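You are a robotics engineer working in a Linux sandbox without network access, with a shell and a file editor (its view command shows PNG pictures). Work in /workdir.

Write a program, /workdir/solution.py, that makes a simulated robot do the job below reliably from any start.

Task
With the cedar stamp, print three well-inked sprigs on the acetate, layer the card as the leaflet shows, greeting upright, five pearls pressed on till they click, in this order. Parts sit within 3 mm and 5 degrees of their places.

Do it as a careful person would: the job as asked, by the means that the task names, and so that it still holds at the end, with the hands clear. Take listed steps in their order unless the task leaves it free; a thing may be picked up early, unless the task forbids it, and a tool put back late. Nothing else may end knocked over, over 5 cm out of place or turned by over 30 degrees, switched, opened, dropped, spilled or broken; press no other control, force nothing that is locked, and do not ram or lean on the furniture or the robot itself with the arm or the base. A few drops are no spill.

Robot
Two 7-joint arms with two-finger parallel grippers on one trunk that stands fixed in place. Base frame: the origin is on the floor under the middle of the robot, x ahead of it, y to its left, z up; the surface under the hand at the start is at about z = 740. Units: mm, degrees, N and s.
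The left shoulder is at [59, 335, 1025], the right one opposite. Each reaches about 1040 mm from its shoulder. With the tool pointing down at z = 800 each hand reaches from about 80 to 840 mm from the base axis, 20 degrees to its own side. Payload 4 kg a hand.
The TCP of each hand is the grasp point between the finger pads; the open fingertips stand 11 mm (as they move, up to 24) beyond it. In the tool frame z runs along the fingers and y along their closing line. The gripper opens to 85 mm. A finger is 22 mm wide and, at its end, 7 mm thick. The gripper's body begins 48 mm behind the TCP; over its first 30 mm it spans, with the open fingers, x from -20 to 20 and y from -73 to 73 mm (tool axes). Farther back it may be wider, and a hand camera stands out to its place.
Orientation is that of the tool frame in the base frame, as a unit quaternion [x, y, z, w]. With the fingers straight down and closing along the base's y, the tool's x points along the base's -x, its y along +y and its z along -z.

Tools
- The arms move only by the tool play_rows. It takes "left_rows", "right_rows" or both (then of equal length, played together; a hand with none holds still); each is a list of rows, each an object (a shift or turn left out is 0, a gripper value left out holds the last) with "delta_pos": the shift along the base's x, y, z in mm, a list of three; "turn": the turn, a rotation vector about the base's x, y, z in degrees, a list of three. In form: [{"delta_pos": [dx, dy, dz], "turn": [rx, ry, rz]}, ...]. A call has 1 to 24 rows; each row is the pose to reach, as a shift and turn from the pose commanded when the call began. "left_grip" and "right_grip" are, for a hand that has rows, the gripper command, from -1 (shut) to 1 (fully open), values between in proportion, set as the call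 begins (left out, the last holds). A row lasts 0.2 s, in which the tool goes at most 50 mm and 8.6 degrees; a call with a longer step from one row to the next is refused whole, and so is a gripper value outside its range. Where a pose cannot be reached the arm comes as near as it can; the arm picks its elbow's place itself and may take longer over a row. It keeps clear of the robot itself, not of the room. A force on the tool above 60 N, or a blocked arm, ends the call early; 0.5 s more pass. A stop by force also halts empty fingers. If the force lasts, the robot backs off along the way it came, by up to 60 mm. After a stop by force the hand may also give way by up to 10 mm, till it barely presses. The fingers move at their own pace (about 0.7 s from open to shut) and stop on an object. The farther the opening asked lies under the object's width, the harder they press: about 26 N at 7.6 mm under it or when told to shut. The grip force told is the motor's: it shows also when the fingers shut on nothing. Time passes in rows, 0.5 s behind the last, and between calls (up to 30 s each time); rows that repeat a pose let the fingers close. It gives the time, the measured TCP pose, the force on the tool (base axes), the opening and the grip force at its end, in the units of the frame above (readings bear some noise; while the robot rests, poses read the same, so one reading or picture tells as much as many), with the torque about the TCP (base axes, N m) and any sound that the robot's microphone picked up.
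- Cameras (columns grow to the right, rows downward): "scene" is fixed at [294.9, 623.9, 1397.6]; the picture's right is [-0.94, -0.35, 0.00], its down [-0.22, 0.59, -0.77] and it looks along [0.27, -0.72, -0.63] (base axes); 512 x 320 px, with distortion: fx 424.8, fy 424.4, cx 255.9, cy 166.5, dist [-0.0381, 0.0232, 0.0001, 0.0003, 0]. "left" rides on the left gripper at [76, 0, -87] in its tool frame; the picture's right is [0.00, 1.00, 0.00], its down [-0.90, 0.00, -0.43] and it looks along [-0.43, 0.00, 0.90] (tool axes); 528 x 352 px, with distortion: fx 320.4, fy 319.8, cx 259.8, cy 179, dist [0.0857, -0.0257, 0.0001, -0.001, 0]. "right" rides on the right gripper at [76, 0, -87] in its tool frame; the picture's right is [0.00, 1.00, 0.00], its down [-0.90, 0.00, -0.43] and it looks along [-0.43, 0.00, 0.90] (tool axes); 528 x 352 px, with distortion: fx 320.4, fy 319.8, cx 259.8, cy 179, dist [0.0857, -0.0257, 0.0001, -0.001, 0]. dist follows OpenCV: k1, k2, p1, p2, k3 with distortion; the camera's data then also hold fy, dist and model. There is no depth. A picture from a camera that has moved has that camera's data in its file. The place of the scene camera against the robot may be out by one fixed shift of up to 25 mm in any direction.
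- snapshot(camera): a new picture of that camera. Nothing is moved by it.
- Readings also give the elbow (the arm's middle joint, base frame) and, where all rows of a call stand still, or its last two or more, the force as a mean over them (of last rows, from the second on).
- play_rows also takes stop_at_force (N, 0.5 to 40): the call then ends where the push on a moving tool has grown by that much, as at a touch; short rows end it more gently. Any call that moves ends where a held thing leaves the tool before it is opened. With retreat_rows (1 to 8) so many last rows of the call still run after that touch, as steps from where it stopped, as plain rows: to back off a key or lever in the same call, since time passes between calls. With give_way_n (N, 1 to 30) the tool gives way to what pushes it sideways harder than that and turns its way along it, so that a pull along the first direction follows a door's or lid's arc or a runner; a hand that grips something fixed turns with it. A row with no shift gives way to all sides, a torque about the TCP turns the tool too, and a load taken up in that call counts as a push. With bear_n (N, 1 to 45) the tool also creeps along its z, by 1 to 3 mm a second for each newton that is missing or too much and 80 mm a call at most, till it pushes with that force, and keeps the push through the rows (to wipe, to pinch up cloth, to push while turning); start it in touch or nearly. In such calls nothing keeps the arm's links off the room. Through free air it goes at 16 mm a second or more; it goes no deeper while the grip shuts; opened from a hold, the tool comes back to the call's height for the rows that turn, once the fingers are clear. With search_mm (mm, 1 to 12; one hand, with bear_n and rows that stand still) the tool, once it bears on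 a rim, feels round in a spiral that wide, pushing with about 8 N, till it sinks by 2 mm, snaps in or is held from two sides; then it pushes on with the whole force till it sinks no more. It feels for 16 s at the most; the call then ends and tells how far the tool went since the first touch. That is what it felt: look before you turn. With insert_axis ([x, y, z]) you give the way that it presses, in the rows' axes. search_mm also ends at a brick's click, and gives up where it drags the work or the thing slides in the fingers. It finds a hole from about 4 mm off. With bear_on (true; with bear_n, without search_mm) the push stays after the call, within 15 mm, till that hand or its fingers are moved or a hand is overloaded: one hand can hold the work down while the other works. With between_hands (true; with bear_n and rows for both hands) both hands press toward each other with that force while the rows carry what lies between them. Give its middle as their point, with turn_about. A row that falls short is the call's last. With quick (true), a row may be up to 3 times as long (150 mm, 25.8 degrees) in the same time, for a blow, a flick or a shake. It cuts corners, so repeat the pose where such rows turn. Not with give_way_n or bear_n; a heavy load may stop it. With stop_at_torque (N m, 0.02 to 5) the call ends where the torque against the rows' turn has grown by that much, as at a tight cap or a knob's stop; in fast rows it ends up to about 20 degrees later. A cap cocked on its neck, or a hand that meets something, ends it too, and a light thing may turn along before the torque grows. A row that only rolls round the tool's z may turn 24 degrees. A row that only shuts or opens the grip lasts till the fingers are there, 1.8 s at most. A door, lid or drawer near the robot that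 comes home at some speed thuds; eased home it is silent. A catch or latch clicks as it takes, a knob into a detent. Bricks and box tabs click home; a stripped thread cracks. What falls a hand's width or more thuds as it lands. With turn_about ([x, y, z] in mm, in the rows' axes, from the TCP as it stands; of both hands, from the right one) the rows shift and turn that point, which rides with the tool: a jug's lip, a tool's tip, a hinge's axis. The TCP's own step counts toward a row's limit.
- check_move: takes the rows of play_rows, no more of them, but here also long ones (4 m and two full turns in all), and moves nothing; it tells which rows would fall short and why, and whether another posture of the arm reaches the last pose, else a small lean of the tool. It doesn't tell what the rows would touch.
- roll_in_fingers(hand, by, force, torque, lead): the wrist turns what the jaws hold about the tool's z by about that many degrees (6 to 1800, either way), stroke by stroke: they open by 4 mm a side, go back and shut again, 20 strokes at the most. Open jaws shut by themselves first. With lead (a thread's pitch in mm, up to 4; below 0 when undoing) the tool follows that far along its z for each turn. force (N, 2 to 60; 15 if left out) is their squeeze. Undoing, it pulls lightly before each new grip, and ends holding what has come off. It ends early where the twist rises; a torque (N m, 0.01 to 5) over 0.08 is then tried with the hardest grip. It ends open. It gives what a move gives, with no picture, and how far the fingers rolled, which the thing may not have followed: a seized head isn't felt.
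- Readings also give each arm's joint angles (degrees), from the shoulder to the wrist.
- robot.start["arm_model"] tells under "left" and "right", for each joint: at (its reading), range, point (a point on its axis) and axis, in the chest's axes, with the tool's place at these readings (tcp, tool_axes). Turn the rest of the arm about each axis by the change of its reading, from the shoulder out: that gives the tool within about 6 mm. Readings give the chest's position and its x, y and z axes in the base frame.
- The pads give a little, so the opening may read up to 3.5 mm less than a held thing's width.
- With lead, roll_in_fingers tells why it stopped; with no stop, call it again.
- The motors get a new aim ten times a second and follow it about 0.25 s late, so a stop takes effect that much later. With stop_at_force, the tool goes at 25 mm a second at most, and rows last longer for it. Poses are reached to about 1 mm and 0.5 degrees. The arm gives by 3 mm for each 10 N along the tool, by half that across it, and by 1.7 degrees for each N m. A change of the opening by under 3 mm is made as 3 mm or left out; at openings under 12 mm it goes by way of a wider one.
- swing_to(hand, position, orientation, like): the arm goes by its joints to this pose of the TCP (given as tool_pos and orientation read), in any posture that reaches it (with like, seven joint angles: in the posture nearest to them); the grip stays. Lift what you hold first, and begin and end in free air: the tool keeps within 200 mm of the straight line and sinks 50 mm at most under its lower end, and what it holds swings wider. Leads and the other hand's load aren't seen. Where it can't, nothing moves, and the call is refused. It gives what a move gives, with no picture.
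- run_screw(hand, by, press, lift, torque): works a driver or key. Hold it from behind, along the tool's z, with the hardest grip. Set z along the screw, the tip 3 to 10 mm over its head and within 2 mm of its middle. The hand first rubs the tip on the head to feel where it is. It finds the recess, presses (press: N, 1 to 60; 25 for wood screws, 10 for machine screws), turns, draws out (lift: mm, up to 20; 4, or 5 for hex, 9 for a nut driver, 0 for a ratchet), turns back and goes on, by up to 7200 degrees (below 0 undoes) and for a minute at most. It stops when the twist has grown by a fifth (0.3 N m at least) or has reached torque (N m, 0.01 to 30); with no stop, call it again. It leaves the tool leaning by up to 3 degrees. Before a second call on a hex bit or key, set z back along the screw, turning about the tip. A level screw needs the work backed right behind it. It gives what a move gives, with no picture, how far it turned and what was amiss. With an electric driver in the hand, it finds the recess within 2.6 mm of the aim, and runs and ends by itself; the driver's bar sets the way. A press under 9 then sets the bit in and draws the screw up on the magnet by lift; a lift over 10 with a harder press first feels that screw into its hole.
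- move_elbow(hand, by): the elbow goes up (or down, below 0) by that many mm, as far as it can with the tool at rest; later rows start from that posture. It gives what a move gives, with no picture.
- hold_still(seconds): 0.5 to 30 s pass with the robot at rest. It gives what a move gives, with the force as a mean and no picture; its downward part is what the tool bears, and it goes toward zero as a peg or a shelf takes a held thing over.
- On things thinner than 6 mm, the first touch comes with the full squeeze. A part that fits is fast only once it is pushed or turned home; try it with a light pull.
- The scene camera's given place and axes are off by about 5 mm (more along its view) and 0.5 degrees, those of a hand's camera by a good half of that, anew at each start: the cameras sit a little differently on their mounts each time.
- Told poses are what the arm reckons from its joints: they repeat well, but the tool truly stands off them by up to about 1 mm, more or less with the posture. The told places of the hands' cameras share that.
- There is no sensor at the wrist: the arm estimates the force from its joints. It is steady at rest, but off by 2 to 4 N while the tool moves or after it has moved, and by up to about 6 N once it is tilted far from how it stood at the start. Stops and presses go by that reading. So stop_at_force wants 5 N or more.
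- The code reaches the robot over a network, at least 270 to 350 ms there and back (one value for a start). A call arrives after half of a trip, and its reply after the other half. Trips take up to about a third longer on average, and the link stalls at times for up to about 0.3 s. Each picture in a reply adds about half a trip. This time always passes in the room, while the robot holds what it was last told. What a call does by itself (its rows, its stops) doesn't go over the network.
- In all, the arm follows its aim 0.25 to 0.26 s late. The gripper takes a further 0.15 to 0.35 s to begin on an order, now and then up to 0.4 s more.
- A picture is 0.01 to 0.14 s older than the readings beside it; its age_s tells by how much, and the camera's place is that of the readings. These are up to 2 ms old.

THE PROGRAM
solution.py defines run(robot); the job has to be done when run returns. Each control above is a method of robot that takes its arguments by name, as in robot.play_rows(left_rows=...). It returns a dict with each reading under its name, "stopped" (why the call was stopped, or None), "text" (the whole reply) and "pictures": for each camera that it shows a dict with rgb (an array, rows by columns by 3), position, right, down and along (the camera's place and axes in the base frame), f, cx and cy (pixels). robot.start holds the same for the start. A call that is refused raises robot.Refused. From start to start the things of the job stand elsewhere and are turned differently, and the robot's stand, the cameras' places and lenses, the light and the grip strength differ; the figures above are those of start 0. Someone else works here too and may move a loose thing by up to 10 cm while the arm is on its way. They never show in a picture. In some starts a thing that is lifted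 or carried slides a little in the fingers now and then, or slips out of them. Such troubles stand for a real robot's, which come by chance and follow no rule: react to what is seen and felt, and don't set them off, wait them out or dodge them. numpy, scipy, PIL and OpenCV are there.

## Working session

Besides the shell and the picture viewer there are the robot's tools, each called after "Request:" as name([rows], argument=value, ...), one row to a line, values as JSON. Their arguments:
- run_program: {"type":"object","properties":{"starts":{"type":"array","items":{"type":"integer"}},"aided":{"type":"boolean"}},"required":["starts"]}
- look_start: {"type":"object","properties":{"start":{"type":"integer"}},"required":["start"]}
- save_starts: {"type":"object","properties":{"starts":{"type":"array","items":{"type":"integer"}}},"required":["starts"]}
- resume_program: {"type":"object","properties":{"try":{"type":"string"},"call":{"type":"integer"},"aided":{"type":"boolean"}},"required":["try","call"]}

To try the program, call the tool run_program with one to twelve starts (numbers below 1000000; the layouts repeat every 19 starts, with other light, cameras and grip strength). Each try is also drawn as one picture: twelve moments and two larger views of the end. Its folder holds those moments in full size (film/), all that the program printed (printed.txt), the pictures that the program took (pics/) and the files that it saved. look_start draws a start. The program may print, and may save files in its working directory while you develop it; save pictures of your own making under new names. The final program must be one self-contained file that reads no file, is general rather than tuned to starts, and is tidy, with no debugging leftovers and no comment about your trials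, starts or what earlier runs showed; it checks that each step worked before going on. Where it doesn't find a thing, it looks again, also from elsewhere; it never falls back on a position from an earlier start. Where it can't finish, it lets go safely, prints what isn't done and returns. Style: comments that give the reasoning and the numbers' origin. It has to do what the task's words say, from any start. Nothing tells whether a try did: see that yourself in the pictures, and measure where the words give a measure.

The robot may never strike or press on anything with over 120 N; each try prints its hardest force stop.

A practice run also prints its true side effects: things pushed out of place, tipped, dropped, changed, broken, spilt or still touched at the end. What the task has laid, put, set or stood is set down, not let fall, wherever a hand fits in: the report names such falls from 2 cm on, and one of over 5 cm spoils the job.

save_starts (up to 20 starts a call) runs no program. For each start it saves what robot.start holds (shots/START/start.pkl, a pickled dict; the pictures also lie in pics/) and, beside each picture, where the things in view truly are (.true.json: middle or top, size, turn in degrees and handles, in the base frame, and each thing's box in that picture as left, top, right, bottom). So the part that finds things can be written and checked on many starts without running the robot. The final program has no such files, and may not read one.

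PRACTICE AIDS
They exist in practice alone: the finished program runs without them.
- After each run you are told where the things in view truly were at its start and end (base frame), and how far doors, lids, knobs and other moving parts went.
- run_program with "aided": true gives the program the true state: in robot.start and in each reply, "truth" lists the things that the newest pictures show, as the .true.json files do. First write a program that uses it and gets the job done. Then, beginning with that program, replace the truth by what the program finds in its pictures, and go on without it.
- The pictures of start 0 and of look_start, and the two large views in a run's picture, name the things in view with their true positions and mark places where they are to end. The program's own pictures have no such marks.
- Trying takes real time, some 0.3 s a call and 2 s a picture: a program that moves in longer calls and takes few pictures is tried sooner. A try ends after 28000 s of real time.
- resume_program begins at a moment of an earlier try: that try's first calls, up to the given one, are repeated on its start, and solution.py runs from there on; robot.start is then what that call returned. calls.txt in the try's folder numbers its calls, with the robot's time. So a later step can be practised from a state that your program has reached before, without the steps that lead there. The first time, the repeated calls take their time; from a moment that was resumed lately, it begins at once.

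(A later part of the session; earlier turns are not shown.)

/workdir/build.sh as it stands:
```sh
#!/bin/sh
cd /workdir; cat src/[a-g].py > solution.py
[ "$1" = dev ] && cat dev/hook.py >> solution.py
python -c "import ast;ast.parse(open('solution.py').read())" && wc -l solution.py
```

```bash
cd /workdir; cp -r src src_v070; ./build.sh; awk 'length>120' solution.py; python dev/unused.py; grep -nE 'open\(|pickle|truth|start [0-9]|trial|debug|TODO' solution.py; diff <(cat src_v062/[a-g].py) solution.py
```

```text
1762 solution.py
outline {'eye'}
undefined set()
380c380,381
< ON_ITS_SIDE = pose(-3, 0, -PEARL_RADIUS, pitch=-90) @ pose(z=PEARL_RADIUS)
---
> FLANK_MIDDLE = 3  # from the middle of its length
> ON_ITS_SIDE = pose(-FLANK_MIDDLE, 0, -PEARL_RADIUS, pitch=-90) @ pose(z=PEARL_RADIUS)
960c961
< def grips_on(shape, makeshift):
---
> def grips_on(shape, toppled, makeshift):
963,964c964,966
<     if shape is PEARL:
<         for aside, yaw in itertools.product((0, -4, 4) if makeshift else (0,), range(0, 360, 15)):
---
>     if shape is PEARL:  # a toppled one by its flanks, or by its ends if it has rolled up against something
>         step = 15 if not toppled else 90 if makeshift else 180
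>         for aside, yaw in itertools.product((0, -4, 4, -6, 6) if makeshift else (0,), range(0, 360, step)):
966c968,969
<             yield x, y, yaw, shape.width, abs(aside) / 2
---
>             by_ends = toppled and yaw % 180 > 0
>             yield x - FLANK_MIDDLE * by_ends, y, yaw, shape.width, abs(aside) / 2 + by_ends
994,996c997
<     for (x, y, yaw, width, cost), lean, roll in itertools.product(grips_on(shape, makeshift), leans, rolls):
<         if toppled and yaw % 180:  # a toppled pearl is taken by its flanks
<             continue
---
>     for (x, y, yaw, width, cost), lean, roll in itertools.product(grips_on(shape, toppled, makeshift), leans, rolls):
1169c1170,1171
<         others = [other.frame for other in self.others(thing) if other.shape is thing.shape]
---
>         middle = pose(z=-thing.shape.thick / 2)  # those of two pearls that touch are 16 mm apart
>         others = [other.frame @ middle for other in self.others(thing) if other.shape is thing.shape]
1171c1173
<         return (all(gap(picture.at_height(fit.frame, other[2, 3]), other)[0] > 14 for other in others)
---
>         return (all(gap(picture.at_height(fit.frame @ middle, other[2, 3]), other)[0] > 12 for other in others)
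1299,1301c1301,1303
<         under = skyline(fingers)
<         # Tips may go a little under a layer that lies on rails, or on the board itself.
<         blocked = (fingers[..., 2] < under - 3) & (under > self.over_board(1))
---
>         under, between = skyline(fingers), self.floor((hands @ pose(z=-tip_length(0)))[:, None, :3, 3])
>         sunk = (under - fingers[..., 2]) * (under > between + 1)  # close_on keeps them off the floor between them
>         blocked = sunk > 3  # up to that, a tip may stand on a rail and still get a grip
1303c1305
<         return BLOCKED * (blocked.any(1) + blocked.mean(1)) + 3 * snagged
---
>         return BLOCKED * (blocked.any(1) + blocked.mean(1)) + sunk.max(1).clip(0, 3) + 3 * snagged
1373c1375,1378
<             thing.known = self.spot(thing, pictures[0], 0.45)
---
>             if thing.toppled and attempt > 2:  # from some sides it looks upright, so it is not judged anew for ever
>                 self.look_closer(thing, pictures)
>             else:
>                 thing.known = self.spot(thing, pictures[0], 0.45)
1661d1665
<         pearls = self.pearls()
1665c1669,1671
<         for place in places:
---
>         bare, loose, failed = list(places), self.pearls(), []
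>         while bare and len(failed) < 4:
>             place = bare.pop(0)
1667,1668c1673
<             pearl = min(pearls, key=lambda thing: (not thing.known, self.plan(thing, choices).cost))
<             pearls.remove(pearl)
---
>             pearl = min(loose, key=lambda thing: (thing in failed, not thing.known, self.plan(thing, choices).cost))
1671c1676,1677
<             except Trouble as trouble:
---
>                 loose.remove(pearl)
>             except Trouble as trouble:  # it may be knocked over, or hemmed in by others, so it comes again last
1673a1680,1682
>                 pearl.fallen = True
>                 failed.append(pearl)
>                 bare.append(place)
1705a1715,1716
>                 for other in self.pearls():  # it may have hit one, or lie against it and hide its outline
>                     other.fallen = True
```

Request:
run_program(starts=[146,147,148,149,150,151,152,153,154,155,156,157])

```text
start 146: the program ran to its end; ended at 813 s after 449 calls; force stops 0; side effects: none; picture: runs/070_start146/film.png
truly, at the start (base frame, mm): cedar stamp middle [670.0, 215.0, 758.0], turned -90.0 degrees; framed acetate window middle [540.0, 160.0, 750.0], turned -90.0 degrees; red ribbon band middle [660.0, -240.0, 757.0], turned -90.0 degrees; green spacer band middle [738.0, -240.0, 757.0], turned -90.0 degrees; gold card frame middle [540.0, -240.0, 757.0], turned -90.0 degrees; cream greeting band middle [495.0, -40.0, 757.0], turned -90.0 degrees; white holly band middle [742.0, -40.0, 761.0], turned -90.0 degrees; large red pearl middle [740.0, 90.0, 754.0], turned -90.0 degrees; large red pearl middle [675.0, 90.0, 754.0], turned -90.0 degrees; large red pearl middle [740.0, 148.0, 754.0],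 turned -90.0 degrees; large red pearl middle [675.0, 148.0, 754.0], turned -90.0 degrees; large red pearl middle [703.0, 302.0, 748.0], turned 35.0 degrees; music paper card back middle [620.0, -40.0, 764.0], turned -90.0 degrees; card project board middle [620.0, -40.0, 755.0], turned -90.0 degrees; green ink pad middle [565.0, 340.0, 748.0], turned -90.0 degrees; red napkin middle [564.0, -495.0, 757.0], its own corners [[629.0, -398.0, 745.0], [587.0, -464.0, 740.0], [487.0, -590.0, 741.0], [609.0, -483.0, 778.0]], 28% lying open
truly, at the end (base frame, mm): cedar stamp middle [670.0, 215.0, 758.0], turned -90.0 degrees; framed acetate window middle [622.0, -41.0, 760.0], turned -90.0 degrees; red ribbon band middle [574.0, -41.0, 753.0], turned -90.0 degrees; green spacer band middle [674.0, -41.0, 753.0], turned -90.0 degrees; gold card frame middle [621.0, -41.0, 767.0], turned -90.0 degrees; cream greeting band middle [566.0, -40.0, 771.0], turned -90.0 degrees; white holly band middle [678.0, -41.0, 775.0], turned -90.0 degrees; large red pearl middle [565.0, 15.0, 782.0], turned -120.0 degrees; large red pearl middle [677.0, -97.0, 782.0], turned 0.0 degrees; large red pearl middle [565.0, -97.0, 782.0], turned -28.0 degrees; large red pearl middle [678.0, -41.0, 781.0], turned -155.0 degrees; large red pearl middle [677.0, 15.0, 782.0], turned -40.0 degrees; music paper card back middle [621.0, -41.0, 764.0], turned -90.0 degrees; card project board middle [620.0, -40.0, 755.0], turned -90.0 degrees; green ink pad middle [564.0, 343.0, 748.0], turned -91.0 degrees; card leaflet middle [918.0, -32.0, 873.0], turned -92.0 degrees
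done: the sprigs
done: the green band
done: the red band
done: the acetate window
done: the gold frame
done: the holly band
done: the greeting band
done: the pearls

start 147: the program ran to its end; ended at 910 s after 509 calls; force stops 0; side effects: none; picture: runs/070_start147/film.png
truly, at the start (base frame, mm): cedar stamp middle [670.0, 315.0, 758.0], turned -90.0 degrees; framed acetate window middle [540.0, 260.0, 750.0], turned -90.0 degrees; red ribbon band middle [660.0, -140.0, 757.0], turned -90.0 degrees; green spacer band middle [738.0, -140.0, 757.0], turned -90.0 degrees; gold card frame middle [540.0, -140.0, 757.0], turned -90.0 degrees; cream greeting band middle [495.0, 60.0, 757.0], turned -90.0 degrees; white holly band middle [742.0, 60.0, 761.0], turned -90.0 degrees; large red pearl middle [740.0, 190.0, 754.0], turned -90.0 degrees; large red pearl middle [675.0, 190.0, 754.0], turned -90.0 degrees; large red pearl middle [740.0, 248.0, 754.0], turned -90.0 degrees; large red pearl middle [675.0, 248.0, 754.0], turned -90.0 degrees; large red pearl middle [740.0, 306.0, 754.0], turned -90.0 degrees; green ink pad middle [565.0, 440.0, 748.0], turned -90.0 degrees; music paper card back middle [620.0, 60.0, 764.0], turned -90.0 degrees; card project board middle [620.0, 60.0, 755.0], turned -90.0 degrees; red napkin middle [564.0, -395.0, 757.0], its own corners [[630.0, -298.0, 745.0], [587.0, -364.0, 740.0], [487.0, -490.0, 741.0], [609.0, -383.0, 778.0]], 28% lying open
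truly, at the end (base frame, mm): cedar stamp middle [656.0, 342.0, 758.0], turned -90.0 degrees; framed acetate window middle [621.0, 59.0, 760.0], turned -90.0 degrees; red ribbon band middle [575.0, 59.0, 753.0], turned -90.0 degrees; green spacer band middle [674.0, 59.0, 753.0], turned -90.0 degrees; gold card frame middle [621.0, 59.0, 767.0], turned -90.0 degrees; cream greeting band middle [566.0, 58.0, 771.0], turned -90.0 degrees; white holly band middle [678.0, 59.0, 775.0], turned -90.0 degrees; large red pearl middle [565.0, 115.0, 782.0], turned 21.0 degrees; large red pearl middle [677.0, 3.0, 782.0], turned 33.0 degrees; large red pearl middle [565.0, 3.0, 782.0], turned 61.0 degrees; large red pearl middle [678.0, 59.0, 781.0], turned -149.0 degrees; large red pearl middle [677.0, 115.0, 782.0], turned 119.0 degrees; music paper card back middle [621.0, 59.0, 764.0], turned -90.0 degrees; card project board middle [620.0, 60.0, 755.0], turned -90.0 degrees; green ink pad middle [564.0, 440.0, 748.0], turned -90.0 degrees; card leaflet middle [918.0, 74.0, 873.0], turned -91.0 degrees
done: the sprigs
done: the green band
done: the red band
done: the acetate window
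done: the gold frame
done: the holly band
done: the greeting band
done: the pearls

start 148: the program ran to its end; ended at 954 s after 521 calls; force stops 0; side effects: none; picture: runs/070_start148/film.png
truly, at the start (base frame, mm): cedar stamp middle [670.0, 215.0, 758.0], turned -90.0 degrees; framed acetate window middle [540.0, 160.0, 750.0], turned -90.0 degrees; red ribbon band middle [660.0, -240.0, 757.0], turned -90.0 degrees; green spacer band middle [738.0, -240.0, 757.0], turned -90.0 degrees; gold card frame middle [540.0, -240.0, 757.0], turned -90.0 degrees; cream greeting band middle [495.0, -40.0, 757.0], turned -90.0 degrees; white holly band middle [730.0, -2.0, 761.0], turned -98.0 degrees; large red pearl middle [740.0, 90.0, 754.0], turned -90.0 degrees; large red pearl middle [675.0, 90.0, 754.0], turned -90.0 degrees; large red pearl middle [740.0, 148.0, 754.0], turned -90.0 degrees; large red pearl middle [675.0, 148.0, 754.0], turned -90.0 degrees; large red pearl middle [740.0, 206.0, 754.0], turned -90.0 degrees; music paper card back middle [620.0, -40.0, 764.0], turned -90.0 degrees; card project board middle [620.0, -40.0, 755.0], turned -90.0 degrees; green ink pad middle [565.0, 340.0, 748.0], turned -90.0 degrees; card leaflet middle [918.0, -17.0, 873.0], turned -89.0 degrees
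truly, at the end (base frame, mm): cedar stamp middle [695.0, 232.0, 758.0], turned -91.0 degrees; framed acetate window middle [621.0, -41.0, 760.0], turned -90.0 degrees; red ribbon band middle [575.0, -41.0, 753.0], turned -90.0 degrees; green spacer band middle [674.0, -41.0, 753.0], turned -90.0 degrees; gold card frame middle [620.0, -40.0, 767.0], turned -90.0 degrees; cream greeting band middle [565.0, -40.0, 771.0], turned -90.0 degrees; white holly band middle [677.0, -41.0, 775.0], turned -90.0 degrees; large red pearl middle [565.0, 15.0, 782.0], turned -106.0 degrees; large red pearl middle [677.0, -97.0, 782.0], turned -15.0 degrees; large red pearl middle [565.0, -97.0, 782.0], turned -30.0 degrees; large red pearl middle [677.0, -41.0, 781.0], turned 5.0 degrees; large red pearl middle [677.0, 15.0, 782.0], turned -75.0 degrees; music paper card back middle [621.0, -41.0, 764.0], turned -90.0 degrees; card project board middle [620.0, -40.0, 755.0], turned -90.0 degrees; green ink pad middle [563.0, 342.0, 748.0], turned -91.0 degrees; card leaflet middle [918.0, -17.0, 873.0], turned -89.0 degrees
done: the sprigs
done: the green band
done: the red band
done: the acetate window
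done: the gold frame
done: the holly band
the greeting band slipped out of the fingers
done: the greeting band
the pearl slipped out of the fingers
done: the pearls

start 149: the program ran to its end; ended at 811 s after 442 calls; force stops 0; side effects: none; picture: runs/070_start149/film.png
truly, at the start (base frame, mm): cedar stamp middle [670.0, 215.0, 758.0], turned -90.0 degrees; framed acetate window middle [540.0, 160.0, 750.0], turned -90.0 degrees; red ribbon band middle [660.0, -240.0, 757.0], turned -90.0 degrees; green spacer band middle [738.0, -240.0, 757.0], turned -90.0 degrees; gold card frame middle [540.0, -240.0, 757.0], turned -90.0 degrees; cream greeting band middle [495.0, -40.0, 757.0], turned -90.0 degrees; white holly band middle [742.0, -40.0, 761.0], turned -90.0 degrees; large red pearl middle [740.0, 90.0, 754.0], turned -90.0 degrees; large red pearl middle [675.0, 90.0, 754.0], turned -90.0 degrees; large red pearl middle [740.0, 148.0, 754.0], turned -90.0 degrees; large red pearl middle [675.0, 148.0, 754.0], turned -90.0 degrees; large red pearl middle [740.0, 206.0, 754.0], turned -90.0 degrees; green ink pad middle [565.0, 340.0, 748.0], turned -90.0 degrees; music paper card back middle [620.0, -40.0, 764.0], turned -90.0 degrees; card project board middle [620.0, -40.0, 755.0], turned -90.0 degrees
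truly, at the end (base frame, mm): cedar stamp middle [671.0, 215.0, 758.0], turned -90.0 degrees; framed acetate window middle [622.0, -41.0, 760.0], turned -90.0 degrees; red ribbon band middle [575.0, -41.0, 753.0], turned -90.0 degrees; green spacer band middle [674.0, -42.0, 753.0], turned -90.0 degrees; gold card frame middle [621.0, -41.0, 767.0], turned -90.0 degrees; cream greeting band middle [566.0, -41.0, 771.0], turned -90.0 degrees; white holly band middle [678.0, -42.0, 775.0], turned -90.0 degrees; large red pearl middle [565.0, 15.0, 782.0], turned -119.0 degrees; large red pearl middle [677.0, -97.0, 782.0], turned -15.0 degrees; large red pearl middle [565.0, -97.0, 782.0], turned -29.0 degrees; large red pearl middle [678.0, -42.0, 781.0], turned 61.0 degrees; large red pearl middle [677.0, 15.0, 782.0], turned -74.0 degrees; music paper card back middle [621.0, -41.0, 764.0], turned -90.0 degrees; card project board middle [621.0, -40.0, 755.0], turned -90.0 degrees; green ink pad middle [557.0, 344.0, 748.0], turned -92.0 degrees; card leaflet middle [920.0, -54.0, 873.0], turned -90.0 degrees
done: the sprigs
done: the green band
done: the red band
done: the acetate window
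done: the gold frame
done: the holly band
done: the greeting band
done: the pearls

start 150: the program ran to its end; ended at 912 s after 486 calls; force stops 0; side effects: none; picture: runs/070_start150/film.png
truly, at the start (base frame, mm): cedar stamp middle [670.0, 165.0, 758.0], turned -90.0 degrees; framed acetate window middle [540.0, 110.0, 750.0], turned -90.0 degrees; red ribbon band middle [660.0, -290.0, 757.0], turned -90.0 degrees; green spacer band middle [738.0, -290.0, 757.0], turned -90.0 degrees; gold card frame middle [540.0, -290.0, 757.0], turned -90.0 degrees; cream greeting band middle [495.0, -90.0, 757.0], turned -90.0 degrees; white holly band middle [742.0, -90.0, 761.0], turned -90.0 degrees; large red pearl middle [740.0, 40.0, 754.0], turned -90.0 degrees; large red pearl middle [675.0, 40.0, 754.0], turned -90.0 degrees; large red pearl middle [740.0, 98.0, 754.0], turned -90.0 degrees; large red pearl middle [675.0, 98.0, 754.0], turned -90.0 degrees; large red pearl middle [699.0, 289.0, 748.0], turned -104.0 degrees; green ink pad middle [565.0, 290.0, 748.0], turned -90.0 degrees; music paper card back middle [620.0, -90.0, 764.0], turned -90.0 degrees; card project board middle [620.0, -90.0, 755.0], turned -90.0 degrees; red napkin middle [564.0, -545.0, 757.0], its own corners [[629.0, -448.0, 745.0], [587.0, -514.0, 740.0], [487.0, -640.0, 741.0], [609.0, -533.0, 778.0]], 28% lying open
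truly, at the end (base frame, mm): framed acetate window middle [621.0, -91.0, 760.0], turned -90.0 degrees; red ribbon band middle [574.0, -92.0, 753.0], turned -90.0 degrees; green spacer band middle [674.0, -91.0, 753.0], turned -90.0 degrees; gold card frame middle [621.0, -91.0, 767.0], turned -90.0 degrees; cream greeting band middle [566.0, -91.0, 771.0], turned -90.0 degrees; white holly band middle [677.0, -91.0, 775.0], turned -90.0 degrees; large red pearl middle [565.0, -35.0, 782.0], turned -112.0 degrees; large red pearl middle [677.0, -147.0, 782.0], turned 22.0 degrees; large red pearl middle [565.0, -147.0, 782.0], turned -37.0 degrees; large red pearl middle [677.0, -91.0, 781.0], turned 3.0 degrees; large red pearl middle [677.0, -35.0, 782.0], turned 39.0 degrees; music paper card back middle [621.0, -91.0, 764.0], turned -90.0 degrees; card project board middle [620.0, -90.0, 755.0], turned -90.0 degrees; green ink pad middle [564.0, 292.0, 748.0], turned -91.0 degrees; card leaflet middle [931.0, -142.0, 873.0], turned -90.0 degrees
done: the sprigs
done: the green band
done: the red band
done: the acetate window
done: the gold frame
done: the holly band
done: the greeting band
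done: the pearls

start 151: the program ran to its end; ended at 830 s after 451 calls; force stops 0; side effects: none; picture: runs/070_start151/film.png
truly, at the start (base frame, mm): cedar stamp middle [670.0, 315.0, 758.0], turned -90.0 degrees; framed acetate window middle [540.0, 260.0, 750.0], turned -90.0 degrees; red ribbon band middle [660.0, -140.0, 757.0], turned -90.0 degrees; green spacer band middle [738.0, -140.0, 757.0], turned -90.0 degrees; gold card frame middle [540.0, -140.0, 757.0], turned -90.0 degrees; cream greeting band middle [495.0, 60.0, 757.0], turned -90.0 degrees; white holly band middle [742.0, 60.0, 761.0], turned -90.0 degrees; large red pearl middle [740.0, 190.0, 754.0], turned -90.0 degrees; large red pearl middle [675.0, 190.0, 754.0], turned -90.0 degrees; large red pearl middle [740.0, 248.0, 754.0], turned -90.0 degrees; large red pearl middle [675.0, 248.0, 754.0], turned -90.0 degrees; large red pearl middle [740.0, 306.0, 754.0], turned -90.0 degrees; green ink pad middle [565.0, 440.0, 748.0], turned -90.0 degrees; music paper card back middle [620.0, 60.0, 764.0], turned -90.0 degrees; card project board middle [620.0, 60.0, 755.0], turned -90.0 degrees; red napkin middle [564.0, -395.0, 757.0], its own corners [[630.0, -298.0, 745.0], [587.0, -364.0, 740.0], [487.0, -490.0, 741.0], [609.0, -383.0, 778.0]], 28% lying open
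truly, at the end (base frame, mm): cedar stamp middle [670.0, 314.0, 758.0], turned -90.0 degrees; framed acetate window middle [621.0, 59.0, 760.0], turned -90.0 degrees; red ribbon band middle [575.0, 59.0, 753.0], turned -90.0 degrees; green spacer band middle [674.0, 59.0, 753.0], turned -90.0 degrees; gold card frame middle [620.0, 59.0, 767.0], turned -90.0 degrees; cream greeting band middle [565.0, 60.0, 771.0], turned -90.0 degrees; white holly band middle [678.0, 58.0, 775.0], turned -90.0 degrees; large red pearl middle [565.0, 115.0, 782.0], turned -1.0 degrees; large red pearl middle [677.0, 3.0, 782.0], turned 44.0 degrees; large red pearl middle [565.0, 3.0, 782.0], turned -45.0 degrees; large red pearl middle [678.0, 58.0, 781.0], turned -149.0 degrees; large red pearl middle [677.0, 115.0, 782.0], turned 116.0 degrees; music paper card back middle [621.0, 59.0, 764.0], turned -90.0 degrees; card project board middle [620.0, 60.0, 755.0], turned -90.0 degrees; green ink pad middle [565.0, 440.0, 748.0], turned -90.0 degrees; card leaflet middle [929.0, 59.0, 873.0], turned -91.0 degrees
done: the sprigs
done: the green band
done: the red band
done: the acetate window
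done: the gold frame
done: the holly band
done: the greeting band
done: the pearls

start 152: the program ran to its end; ended at 825 s after 447 calls; force stops 0; side effects: none; picture: runs/070_start152/film.png
truly, at the start (base frame, mm): cedar stamp middle [670.0, 165.0, 758.0], turned -90.0 degrees; framed acetate window middle [540.0, 110.0, 750.0], turned -90.0 degrees; red ribbon band middle [660.0, -290.0, 757.0], turned -90.0 degrees; green spacer band middle [738.0, -290.0, 757.0], turned -90.0 degrees; gold card frame middle [540.0, -290.0, 757.0], turned -90.0 degrees; cream greeting band middle [495.0, -90.0, 757.0], turned -90.0 degrees; white holly band middle [742.0, -90.0, 761.0], turned -90.0 degrees; large red pearl middle [740.0, 40.0, 754.0], turned -90.0 degrees; large red pearl middle [675.0, 40.0, 754.0], turned -90.0 degrees; large red pearl middle [740.0, 98.0, 754.0], turned -90.0 degrees; large red pearl middle [675.0, 98.0, 754.0], turned -90.0 degrees; large red pearl middle [720.0, 294.0, 748.0], turned 62.0 degrees; green ink pad middle [565.0, 290.0, 748.0], turned -90.0 degrees; music paper card back middle [620.0, -90.0, 764.0], turned -90.0 degrees; card project board middle [620.0, -90.0, 755.0], turned -90.0 degrees; red napkin middle [564.0, -545.0, 757.0], its own corners [[629.0, -448.0, 745.0], [587.0, -514.0, 740.0], [487.0, -640.0, 741.0], [609.0, -533.0, 778.0]], 28% lying open
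truly, at the end (base frame, mm): framed acetate window middle [622.0, -91.0, 760.0], turned -90.0 degrees; red ribbon band middle [575.0, -90.0, 753.0], turned -90.0 degrees; green spacer band middle [674.0, -92.0, 753.0], turned -90.0 degrees; gold card frame middle [621.0, -91.0, 767.0], turned -90.0 degrees; cream greeting band middle [566.0, -91.0, 771.0], turned -90.0 degrees; white holly band middle [678.0, -91.0, 775.0], turned -90.0 degrees; large red pearl middle [565.0, -35.0, 782.0], turned -106.0 degrees; large red pearl middle [677.0, -147.0, 782.0], turned 0.0 degrees; large red pearl middle [565.0, -147.0, 782.0], turned -45.0 degrees; large red pearl middle [678.0, -91.0, 781.0], turned 0.0 degrees; large red pearl middle [677.0, -35.0, 782.0], turned 137.0 degrees; music paper card back middle [621.0, -91.0, 764.0], turned -90.0 degrees; card project board middle [620.0, -90.0, 755.0], turned -90.0 degrees; card leaflet middle [931.0, -132.0, 873.0], turned -90.0 degrees
done: the sprigs
done: the green band
done: the red band
done: the acetate window
done: the gold frame
done: the holly band
done: the greeting band
done: the pearls

start 153: the program ran to its end; ended at 813 s after 434 calls; force stops 0; side effects: none; picture: runs/070_start153/film.png
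truly, at the start (base frame, mm): cedar stamp middle [670.0, 165.0, 758.0], turned -90.0 degrees; framed acetate window middle [540.0, 110.0, 750.0], turned -90.0 degrees; red ribbon band middle [660.0, -290.0, 757.0], turned -90.0 degrees; green spacer band middle [738.0, -290.0, 757.0], turned -90.0 degrees; gold card frame middle [540.0, -290.0, 757.0], turned -90.0 degrees; cream greeting band middle [495.0, -90.0, 757.0], turned -90.0 degrees; white holly band middle [742.0, -90.0, 761.0], turned -90.0 degrees; large red pearl middle [740.0, 40.0, 754.0], turned -90.0 degrees; large red pearl middle [675.0, 40.0, 754.0], turned -90.0 degrees; large red pearl middle [740.0, 98.0, 754.0], turned -90.0 degrees; large red pearl middle [675.0, 98.0, 754.0], turned -90.0 degrees; large red pearl middle [699.0, 294.0, 748.0], turned -145.0 degrees; green ink pad middle [565.0, 290.0, 748.0], turned -90.0 degrees; music paper card back middle [620.0, -90.0, 764.0], turned -90.0 degrees; card project board middle [620.0, -90.0, 755.0], turned -90.0 degrees
truly, at the end (base frame, mm): cedar stamp middle [671.0, 165.0, 758.0], turned -90.0 degrees; framed acetate window middle [621.0, -91.0, 760.0], turned -90.0 degrees; red ribbon band middle [574.0, -91.0, 753.0], turned -90.0 degrees; green spacer band middle [674.0, -91.0, 753.0], turned -90.0 degrees; gold card frame middle [620.0, -90.0, 767.0], turned -90.0 degrees; cream greeting band middle [565.0, -90.0, 771.0], turned -90.0 degrees; white holly band middle [676.0, -91.0, 775.0], turned -90.0 degrees; large red pearl middle [565.0, -34.0, 782.0], turned -106.0 degrees; large red pearl middle [677.0, -147.0, 782.0], turned 16.0 degrees; large red pearl middle [565.0, -146.0, 782.0], turned -46.0 degrees; large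 red pearl middle [676.0, -91.0, 781.0], turned 0.0 degrees; large red pearl middle [677.0, -35.0, 782.0], turned -55.0 degrees; music paper card back middle [621.0, -90.0, 764.0], turned -90.0 degrees; card project board middle [620.0, -90.0, 755.0], turned -90.0 degrees; green ink pad middle [564.0, 291.0, 748.0], turned -90.0 degrees; card leaflet middle [914.0, -98.0, 873.0], turned -92.0 degrees
done: the sprigs
done: the green band
done: the red band
done: the acetate window
done: the gold frame
done: the holly band
done: the greeting band
done: the pearls

start 154: the program ran to its end; ended at 821 s after 447 calls; force stops 0; side effects: none; picture: runs/070_start154/film.png
truly, at the start (base frame, mm): cedar stamp middle [670.0, 315.0, 758.0], turned -90.0 degrees; framed acetate window middle [540.0, 260.0, 750.0], turned -90.0 degrees; red ribbon band middle [660.0, -140.0, 757.0], turned -90.0 degrees; green spacer band middle [738.0, -140.0, 757.0], turned -90.0 degrees; gold card frame middle [540.0, -140.0, 757.0], turned -90.0 degrees; cream greeting band middle [495.0, 60.0, 757.0], turned -90.0 degrees; white holly band middle [717.0, 84.0, 757.0], turned -86.0 degrees; large red pearl middle [740.0, 190.0, 754.0], turned -90.0 degrees; large red pearl middle [675.0, 190.0, 754.0], turned -90.0 degrees; large red pearl middle [740.0, 248.0, 754.0], turned -90.0 degrees; large red pearl middle [675.0, 248.0, 754.0], turned -90.0 degrees; large red pearl middle [740.0, 306.0, 754.0], turned -90.0 degrees; green ink pad middle [565.0, 440.0, 748.0], turned -90.0 degrees; music paper card back middle [620.0, 60.0, 764.0], turned -90.0 degrees; card project board middle [620.0, 60.0, 755.0], turned -90.0 degrees
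truly, at the end (base frame, mm): cedar stamp middle [670.0, 314.0, 758.0], turned -90.0 degrees; framed acetate window middle [621.0, 59.0, 760.0], turned -90.0 degrees; red ribbon band middle [575.0, 60.0, 753.0], turned -90.0 degrees; green spacer band middle [674.0, 60.0, 753.0], turned -90.0 degrees; gold card frame middle [621.0, 59.0, 767.0], turned -90.0 degrees; cream greeting band middle [566.0, 59.0, 771.0], turned -90.0 degrees; white holly band middle [678.0, 59.0, 775.0], turned -90.0 degrees; large red pearl middle [565.0, 116.0, 782.0], turned 0.0 degrees; large red pearl middle [677.0, 4.0, 782.0], turned -94.0 degrees; large red pearl middle [565.0, 4.0, 782.0], turned -45.0 degrees; large red pearl middle [678.0, 59.0, 781.0], turned -145.0 degrees; large red pearl middle [677.0, 116.0, 782.0], turned 64.0 degrees; music paper card back middle [621.0, 60.0, 764.0], turned -90.0 degrees; card project board middle [620.0, 60.0, 755.0], turned -90.0 degrees; green ink pad middle [565.0, 441.0, 748.0], turned -90.0 degrees; card leaflet middle [914.0, 92.0, 873.0], turned -89.0 degrees
done: the sprigs
done: the green band
done: the red band
done: the acetate window
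done: the gold frame
done: the holly band
done: the greeting band
done: the pearls

start 155: the program ran to its end; ended at 791 s after 438 calls; force stops 0; side effects: none; picture: runs/070_start155/film.png
truly, at the start (base frame, mm): cedar stamp middle [670.0, 315.0, 758.0], turned -90.0 degrees; framed acetate window middle [540.0, 260.0, 750.0], turned -90.0 degrees; red ribbon band middle [660.0, -140.0, 757.0], turned -90.0 degrees; green spacer band middle [738.0, -140.0, 757.0], turned -90.0 degrees; gold card frame middle [540.0, -140.0, 757.0], turned -90.0 degrees; cream greeting band middle [495.0, 60.0, 757.0], turned -90.0 degrees; white holly band middle [742.0, 60.0, 761.0], turned -90.0 degrees; large red pearl middle [740.0, 190.0, 754.0], turned -90.0 degrees; large red pearl middle [675.0, 190.0, 754.0], turned -90.0 degrees; large red pearl middle [740.0, 248.0, 754.0], turned -90.0 degrees; large red pearl middle [675.0, 248.0, 754.0], turned -90.0 degrees; large red pearl middle [740.0, 306.0, 754.0], turned -90.0 degrees; green ink pad middle [565.0, 440.0, 748.0], turned -90.0 degrees; music paper card back middle [620.0, 60.0, 764.0], turned -90.0 degrees; card project board middle [620.0, 60.0, 755.0], turned -90.0 degrees
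truly, at the end (base frame, mm): cedar stamp middle [670.0, 315.0, 758.0], turned -90.0 degrees; framed acetate window middle [622.0, 58.0, 760.0], turned -90.0 degrees; red ribbon band middle [575.0, 58.0, 753.0], turned -90.0 degrees; green spacer band middle [674.0, 59.0, 753.0], turned -90.0 degrees; gold card frame middle [621.0, 59.0, 767.0], turned -90.0 degrees; cream greeting band middle [566.0, 59.0, 771.0], turned -90.0 degrees; white holly band middle [678.0, 58.0, 775.0], turned -90.0 degrees; large red pearl middle [565.0, 115.0, 782.0], turned 15.0 degrees; large red pearl middle [677.0, 3.0, 782.0], turned 72.0 degrees; large red pearl middle [565.0, 3.0, 782.0], turned -151.0 degrees; large red pearl middle [678.0, 58.0, 781.0], turned -145.0 degrees; large red pearl middle [677.0, 115.0, 782.0], turned -164.0 degrees; music paper card back middle [621.0, 59.0, 764.0], turned -90.0 degrees; card project board middle [620.0, 60.0, 755.0], turned -90.0 degrees; green ink pad middle [563.0, 442.0, 748.0], turned -91.0 degrees; card leaflet middle [915.0, 90.0, 873.0], turned -90.0 degrees
done: the sprigs
done: the green band
done: the red band
done: the acetate window
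done: the gold frame
done: the holly band
done: the greeting band
done: the pearls

start 156: the program ran to its end; ended at 914 s after 493 calls; force stops 0; side effects: none; picture: runs/070_start156/film.png
truly, at the start (base frame, mm): cedar stamp middle [670.0, 165.0, 758.0], turned -90.0 degrees; framed acetate window middle [540.0, 110.0, 750.0], turned -90.0 degrees; red ribbon band middle [660.0, -290.0, 757.0], turned -90.0 degrees; green spacer band middle [738.0, -290.0, 757.0], turned -90.0 degrees; gold card frame middle [540.0, -290.0, 757.0], turned -90.0 degrees; cream greeting band middle [495.0, -90.0, 757.0], turned -90.0 degrees; white holly band middle [753.0, -55.0, 761.0], turned 86.0 degrees; large red pearl middle [740.0, 40.0, 754.0], turned -90.0 degrees; large red pearl middle [675.0, 40.0, 754.0], turned -90.0 degrees; large red pearl middle [740.0, 98.0, 754.0], turned -90.0 degrees; large red pearl middle [675.0, 98.0, 754.0], turned -90.0 degrees; large red pearl middle [679.0, 285.0, 748.0], turned -27.0 degrees; green ink pad middle [565.0, 290.0, 748.0], turned -90.0 degrees; music paper card back middle [620.0, -90.0, 764.0], turned -90.0 degrees; card project board middle [620.0, -90.0, 755.0], turned -90.0 degrees; card leaflet middle [908.0, -90.0, 873.0], turned -90.0 degrees
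truly, at the end (base frame, mm): cedar stamp middle [670.0, 164.0, 758.0], turned -90.0 degrees; framed acetate window middle [622.0, -90.0, 760.0], turned -90.0 degrees; red ribbon band middle [575.0, -91.0, 753.0], turned -90.0 degrees; green spacer band middle [674.0, -91.0, 753.0], turned -90.0 degrees; gold card frame middle [622.0, -91.0, 767.0], turned -91.0 degrees; cream greeting band middle [566.0, -90.0, 771.0], turned -90.0 degrees; white holly band middle [678.0, -91.0, 775.0], turned 90.0 degrees; large red pearl middle [565.0, -35.0, 782.0], turned -105.0 degrees; large red pearl middle [677.0, -147.0, 782.0], turned -16.0 degrees; large red pearl middle [565.0, -147.0, 782.0], turned -45.0 degrees; large red pearl middle [678.0, -91.0, 781.0], turned 0.0 degrees; large red pearl middle [677.0, -35.0, 782.0], turned 79.0 degrees; music paper card back middle [621.0, -91.0, 764.0], turned -90.0 degrees; card project board middle [620.0, -90.0, 755.0], turned -90.0 degrees; card leaflet middle [908.0, -90.0, 873.0], turned -90.0 degrees; green ink pad middle [557.0, 292.0, 748.0], turned -91.0 degrees
done: the sprigs
done: the green band
done: the red band
done: the acetate window
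done: the gold frame
done: the holly band
done: the greeting band
done: the pearls

start 157: the program ran to its end; ended at 92 s after 36 calls; force stops 0; side effects: none; picture: runs/070_start157/film.png
truly, at the start (base frame, mm): cedar stamp middle [670.0, 315.0, 758.0], turned -90.0 degrees; framed acetate window middle [540.0, 260.0, 750.0], turned -90.0 degrees; red ribbon band middle [660.0, -140.0, 757.0], turned -90.0 degrees; green spacer band middle [738.0, -140.0, 757.0], turned -90.0 degrees; gold card frame middle [540.0, -140.0, 757.0], turned -90.0 degrees; cream greeting band middle [495.0, 60.0, 757.0], turned -90.0 degrees; white holly band middle [742.0, 60.0, 761.0], turned -90.0 degrees; large red pearl middle [740.0, 190.0, 754.0], turned -90.0 degrees; large red pearl middle [675.0, 190.0, 754.0], turned -90.0 degrees; large red pearl middle [740.0, 248.0, 754.0], turned -90.0 degrees; large red pearl middle [675.0, 248.0, 754.0], turned -90.0 degrees; large red pearl middle [740.0, 306.0, 754.0], turned -90.0 degrees; green ink pad middle [565.0, 440.0, 748.0], turned -90.0 degrees; music paper card back middle [620.0, 60.0, 764.0], turned -90.0 degrees; card project board middle [620.0, 60.0, 755.0], turned -90.0 degrees
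truly, at the end (base frame, mm): cedar stamp middle [670.0, 315.0, 758.0], turned -90.0 degrees; framed acetate window middle [540.0, 260.0, 750.0], turned -90.0 degrees; red ribbon band middle [660.0, -140.0, 757.0], turned -90.0 degrees; green spacer band middle [738.0, -140.0, 757.0], turned -90.0 degrees; gold card frame middle [540.0, -140.0, 757.0], turned -90.0 degrees; cream greeting band middle [495.0, 60.0, 757.0], turned -90.0 degrees; white holly band middle [742.0, 60.0, 761.0], turned -90.0 degrees; large red pearl middle [740.0, 190.0, 754.0], turned -90.0 degrees; large red pearl middle [675.0, 190.0, 754.0], turned -90.0 degrees; large red pearl middle [740.0, 248.0, 754.0], turned -90.0 degrees; large red pearl middle [675.0, 248.0, 754.0], turned -90.0 degrees; large red pearl middle [740.0, 306.0, 754.0], turned -90.0 degrees; red napkin middle [564.0, -395.0, 757.0], its own corners [[630.0, -298.0, 745.0], [587.0, -364.0, 740.0], [487.0, -490.0, 741.0], [609.0, -383.0, 778.0]], 28% lying open; green ink pad middle [565.0, 440.0, 748.0], turned -90.0 degrees; folded cream t-shirt middle [773.0, -393.0, 771.0], turned -89.0 degrees; folded cream t-shirt middle [767.0, -388.0, 750.0], turned -91.0 degrees
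the right camera cannot make out the card's pegs; not done: the sprigs, the green band, the red band, the acetate window, the gold frame, the holly band, the greeting band, the pearls
```

```bash
cd /workdir; ls; ls runs/070_start157 runs/070_start157/pics; cat runs/070_start157/printed.txt; cat runs/070_start157/calls.txt | cut -c1-160
```

```text
build.sh
dev
pics
runs
shots
solution.py
src
src_v020
src_v029
src_v036
src_v049
src_v054
src_v058
src_v062
src_v063
src_v067
src_v070
start0
summ.py
runs/070_start157:
calls.txt
film
film.png
pics
printed.txt
solution.py

runs/070_start157/pics:
000_left.json
000_left.png
000_right.json
000_right.png
000_scene.json
000_scene.png
006_left.json
006_left.png
008_left.json
008_left.png
012_right.json
012_right.png
015_right.json
015_right.png
017_right.json
017_right.png
020_right.json
020_right.png
022_right.json
022_right.png
025_right.json
025_right.png
029_left.json
029_left.png
034_right.json
034_right.png
037_right.json
037_right.png
039_right.json
039_right.png
042_right.json
042_right.png
046_left.json
046_left.png
the right camera cannot make out the card's pegs; not done: the sprigs, the green band, the red band, the acetate window, the gold frame, the holly band, the greeting band, the pearls
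1 13.1 s swing_to
2 16.4 s swing_to
3 18.4 s play_rows
4 18.7 s snapshot
5 22.3 s play_rows
6 22.6 s snapshot
7 26.2 s play_rows
8 28.2 s play_rows
9 28.5 s snapshot
10 32.3 s play_rows
11 32.6 s snapshot
12 36.6 s play_rows
13 36.9 s snapshot
14 40.6 s play_rows
15 41.0 s snapshot
16 44.6 s play_rows
17 45.0 s snapshot
18 48.0 s play_rows
19 48.3 s snapshot
20 52.6 s play_rows
21 55.8 s play_rows
22 56.1 s snapshot
23 59.8 s play_rows
24 65.8 s play_rows
25 67.2 s play_rows
26 67.5 s snapshot
27 72.4 s play_rows
28 72.8 s snapshot
29 76.4 s play_rows
30 76.7 s snapshot
31 79.7 s play_rows
32 80.0 s snapshot
33 83.7 s play_rows
34 87.7 s play_rows
35 88.0 s snapshot
36 91.7 s play_rows
```

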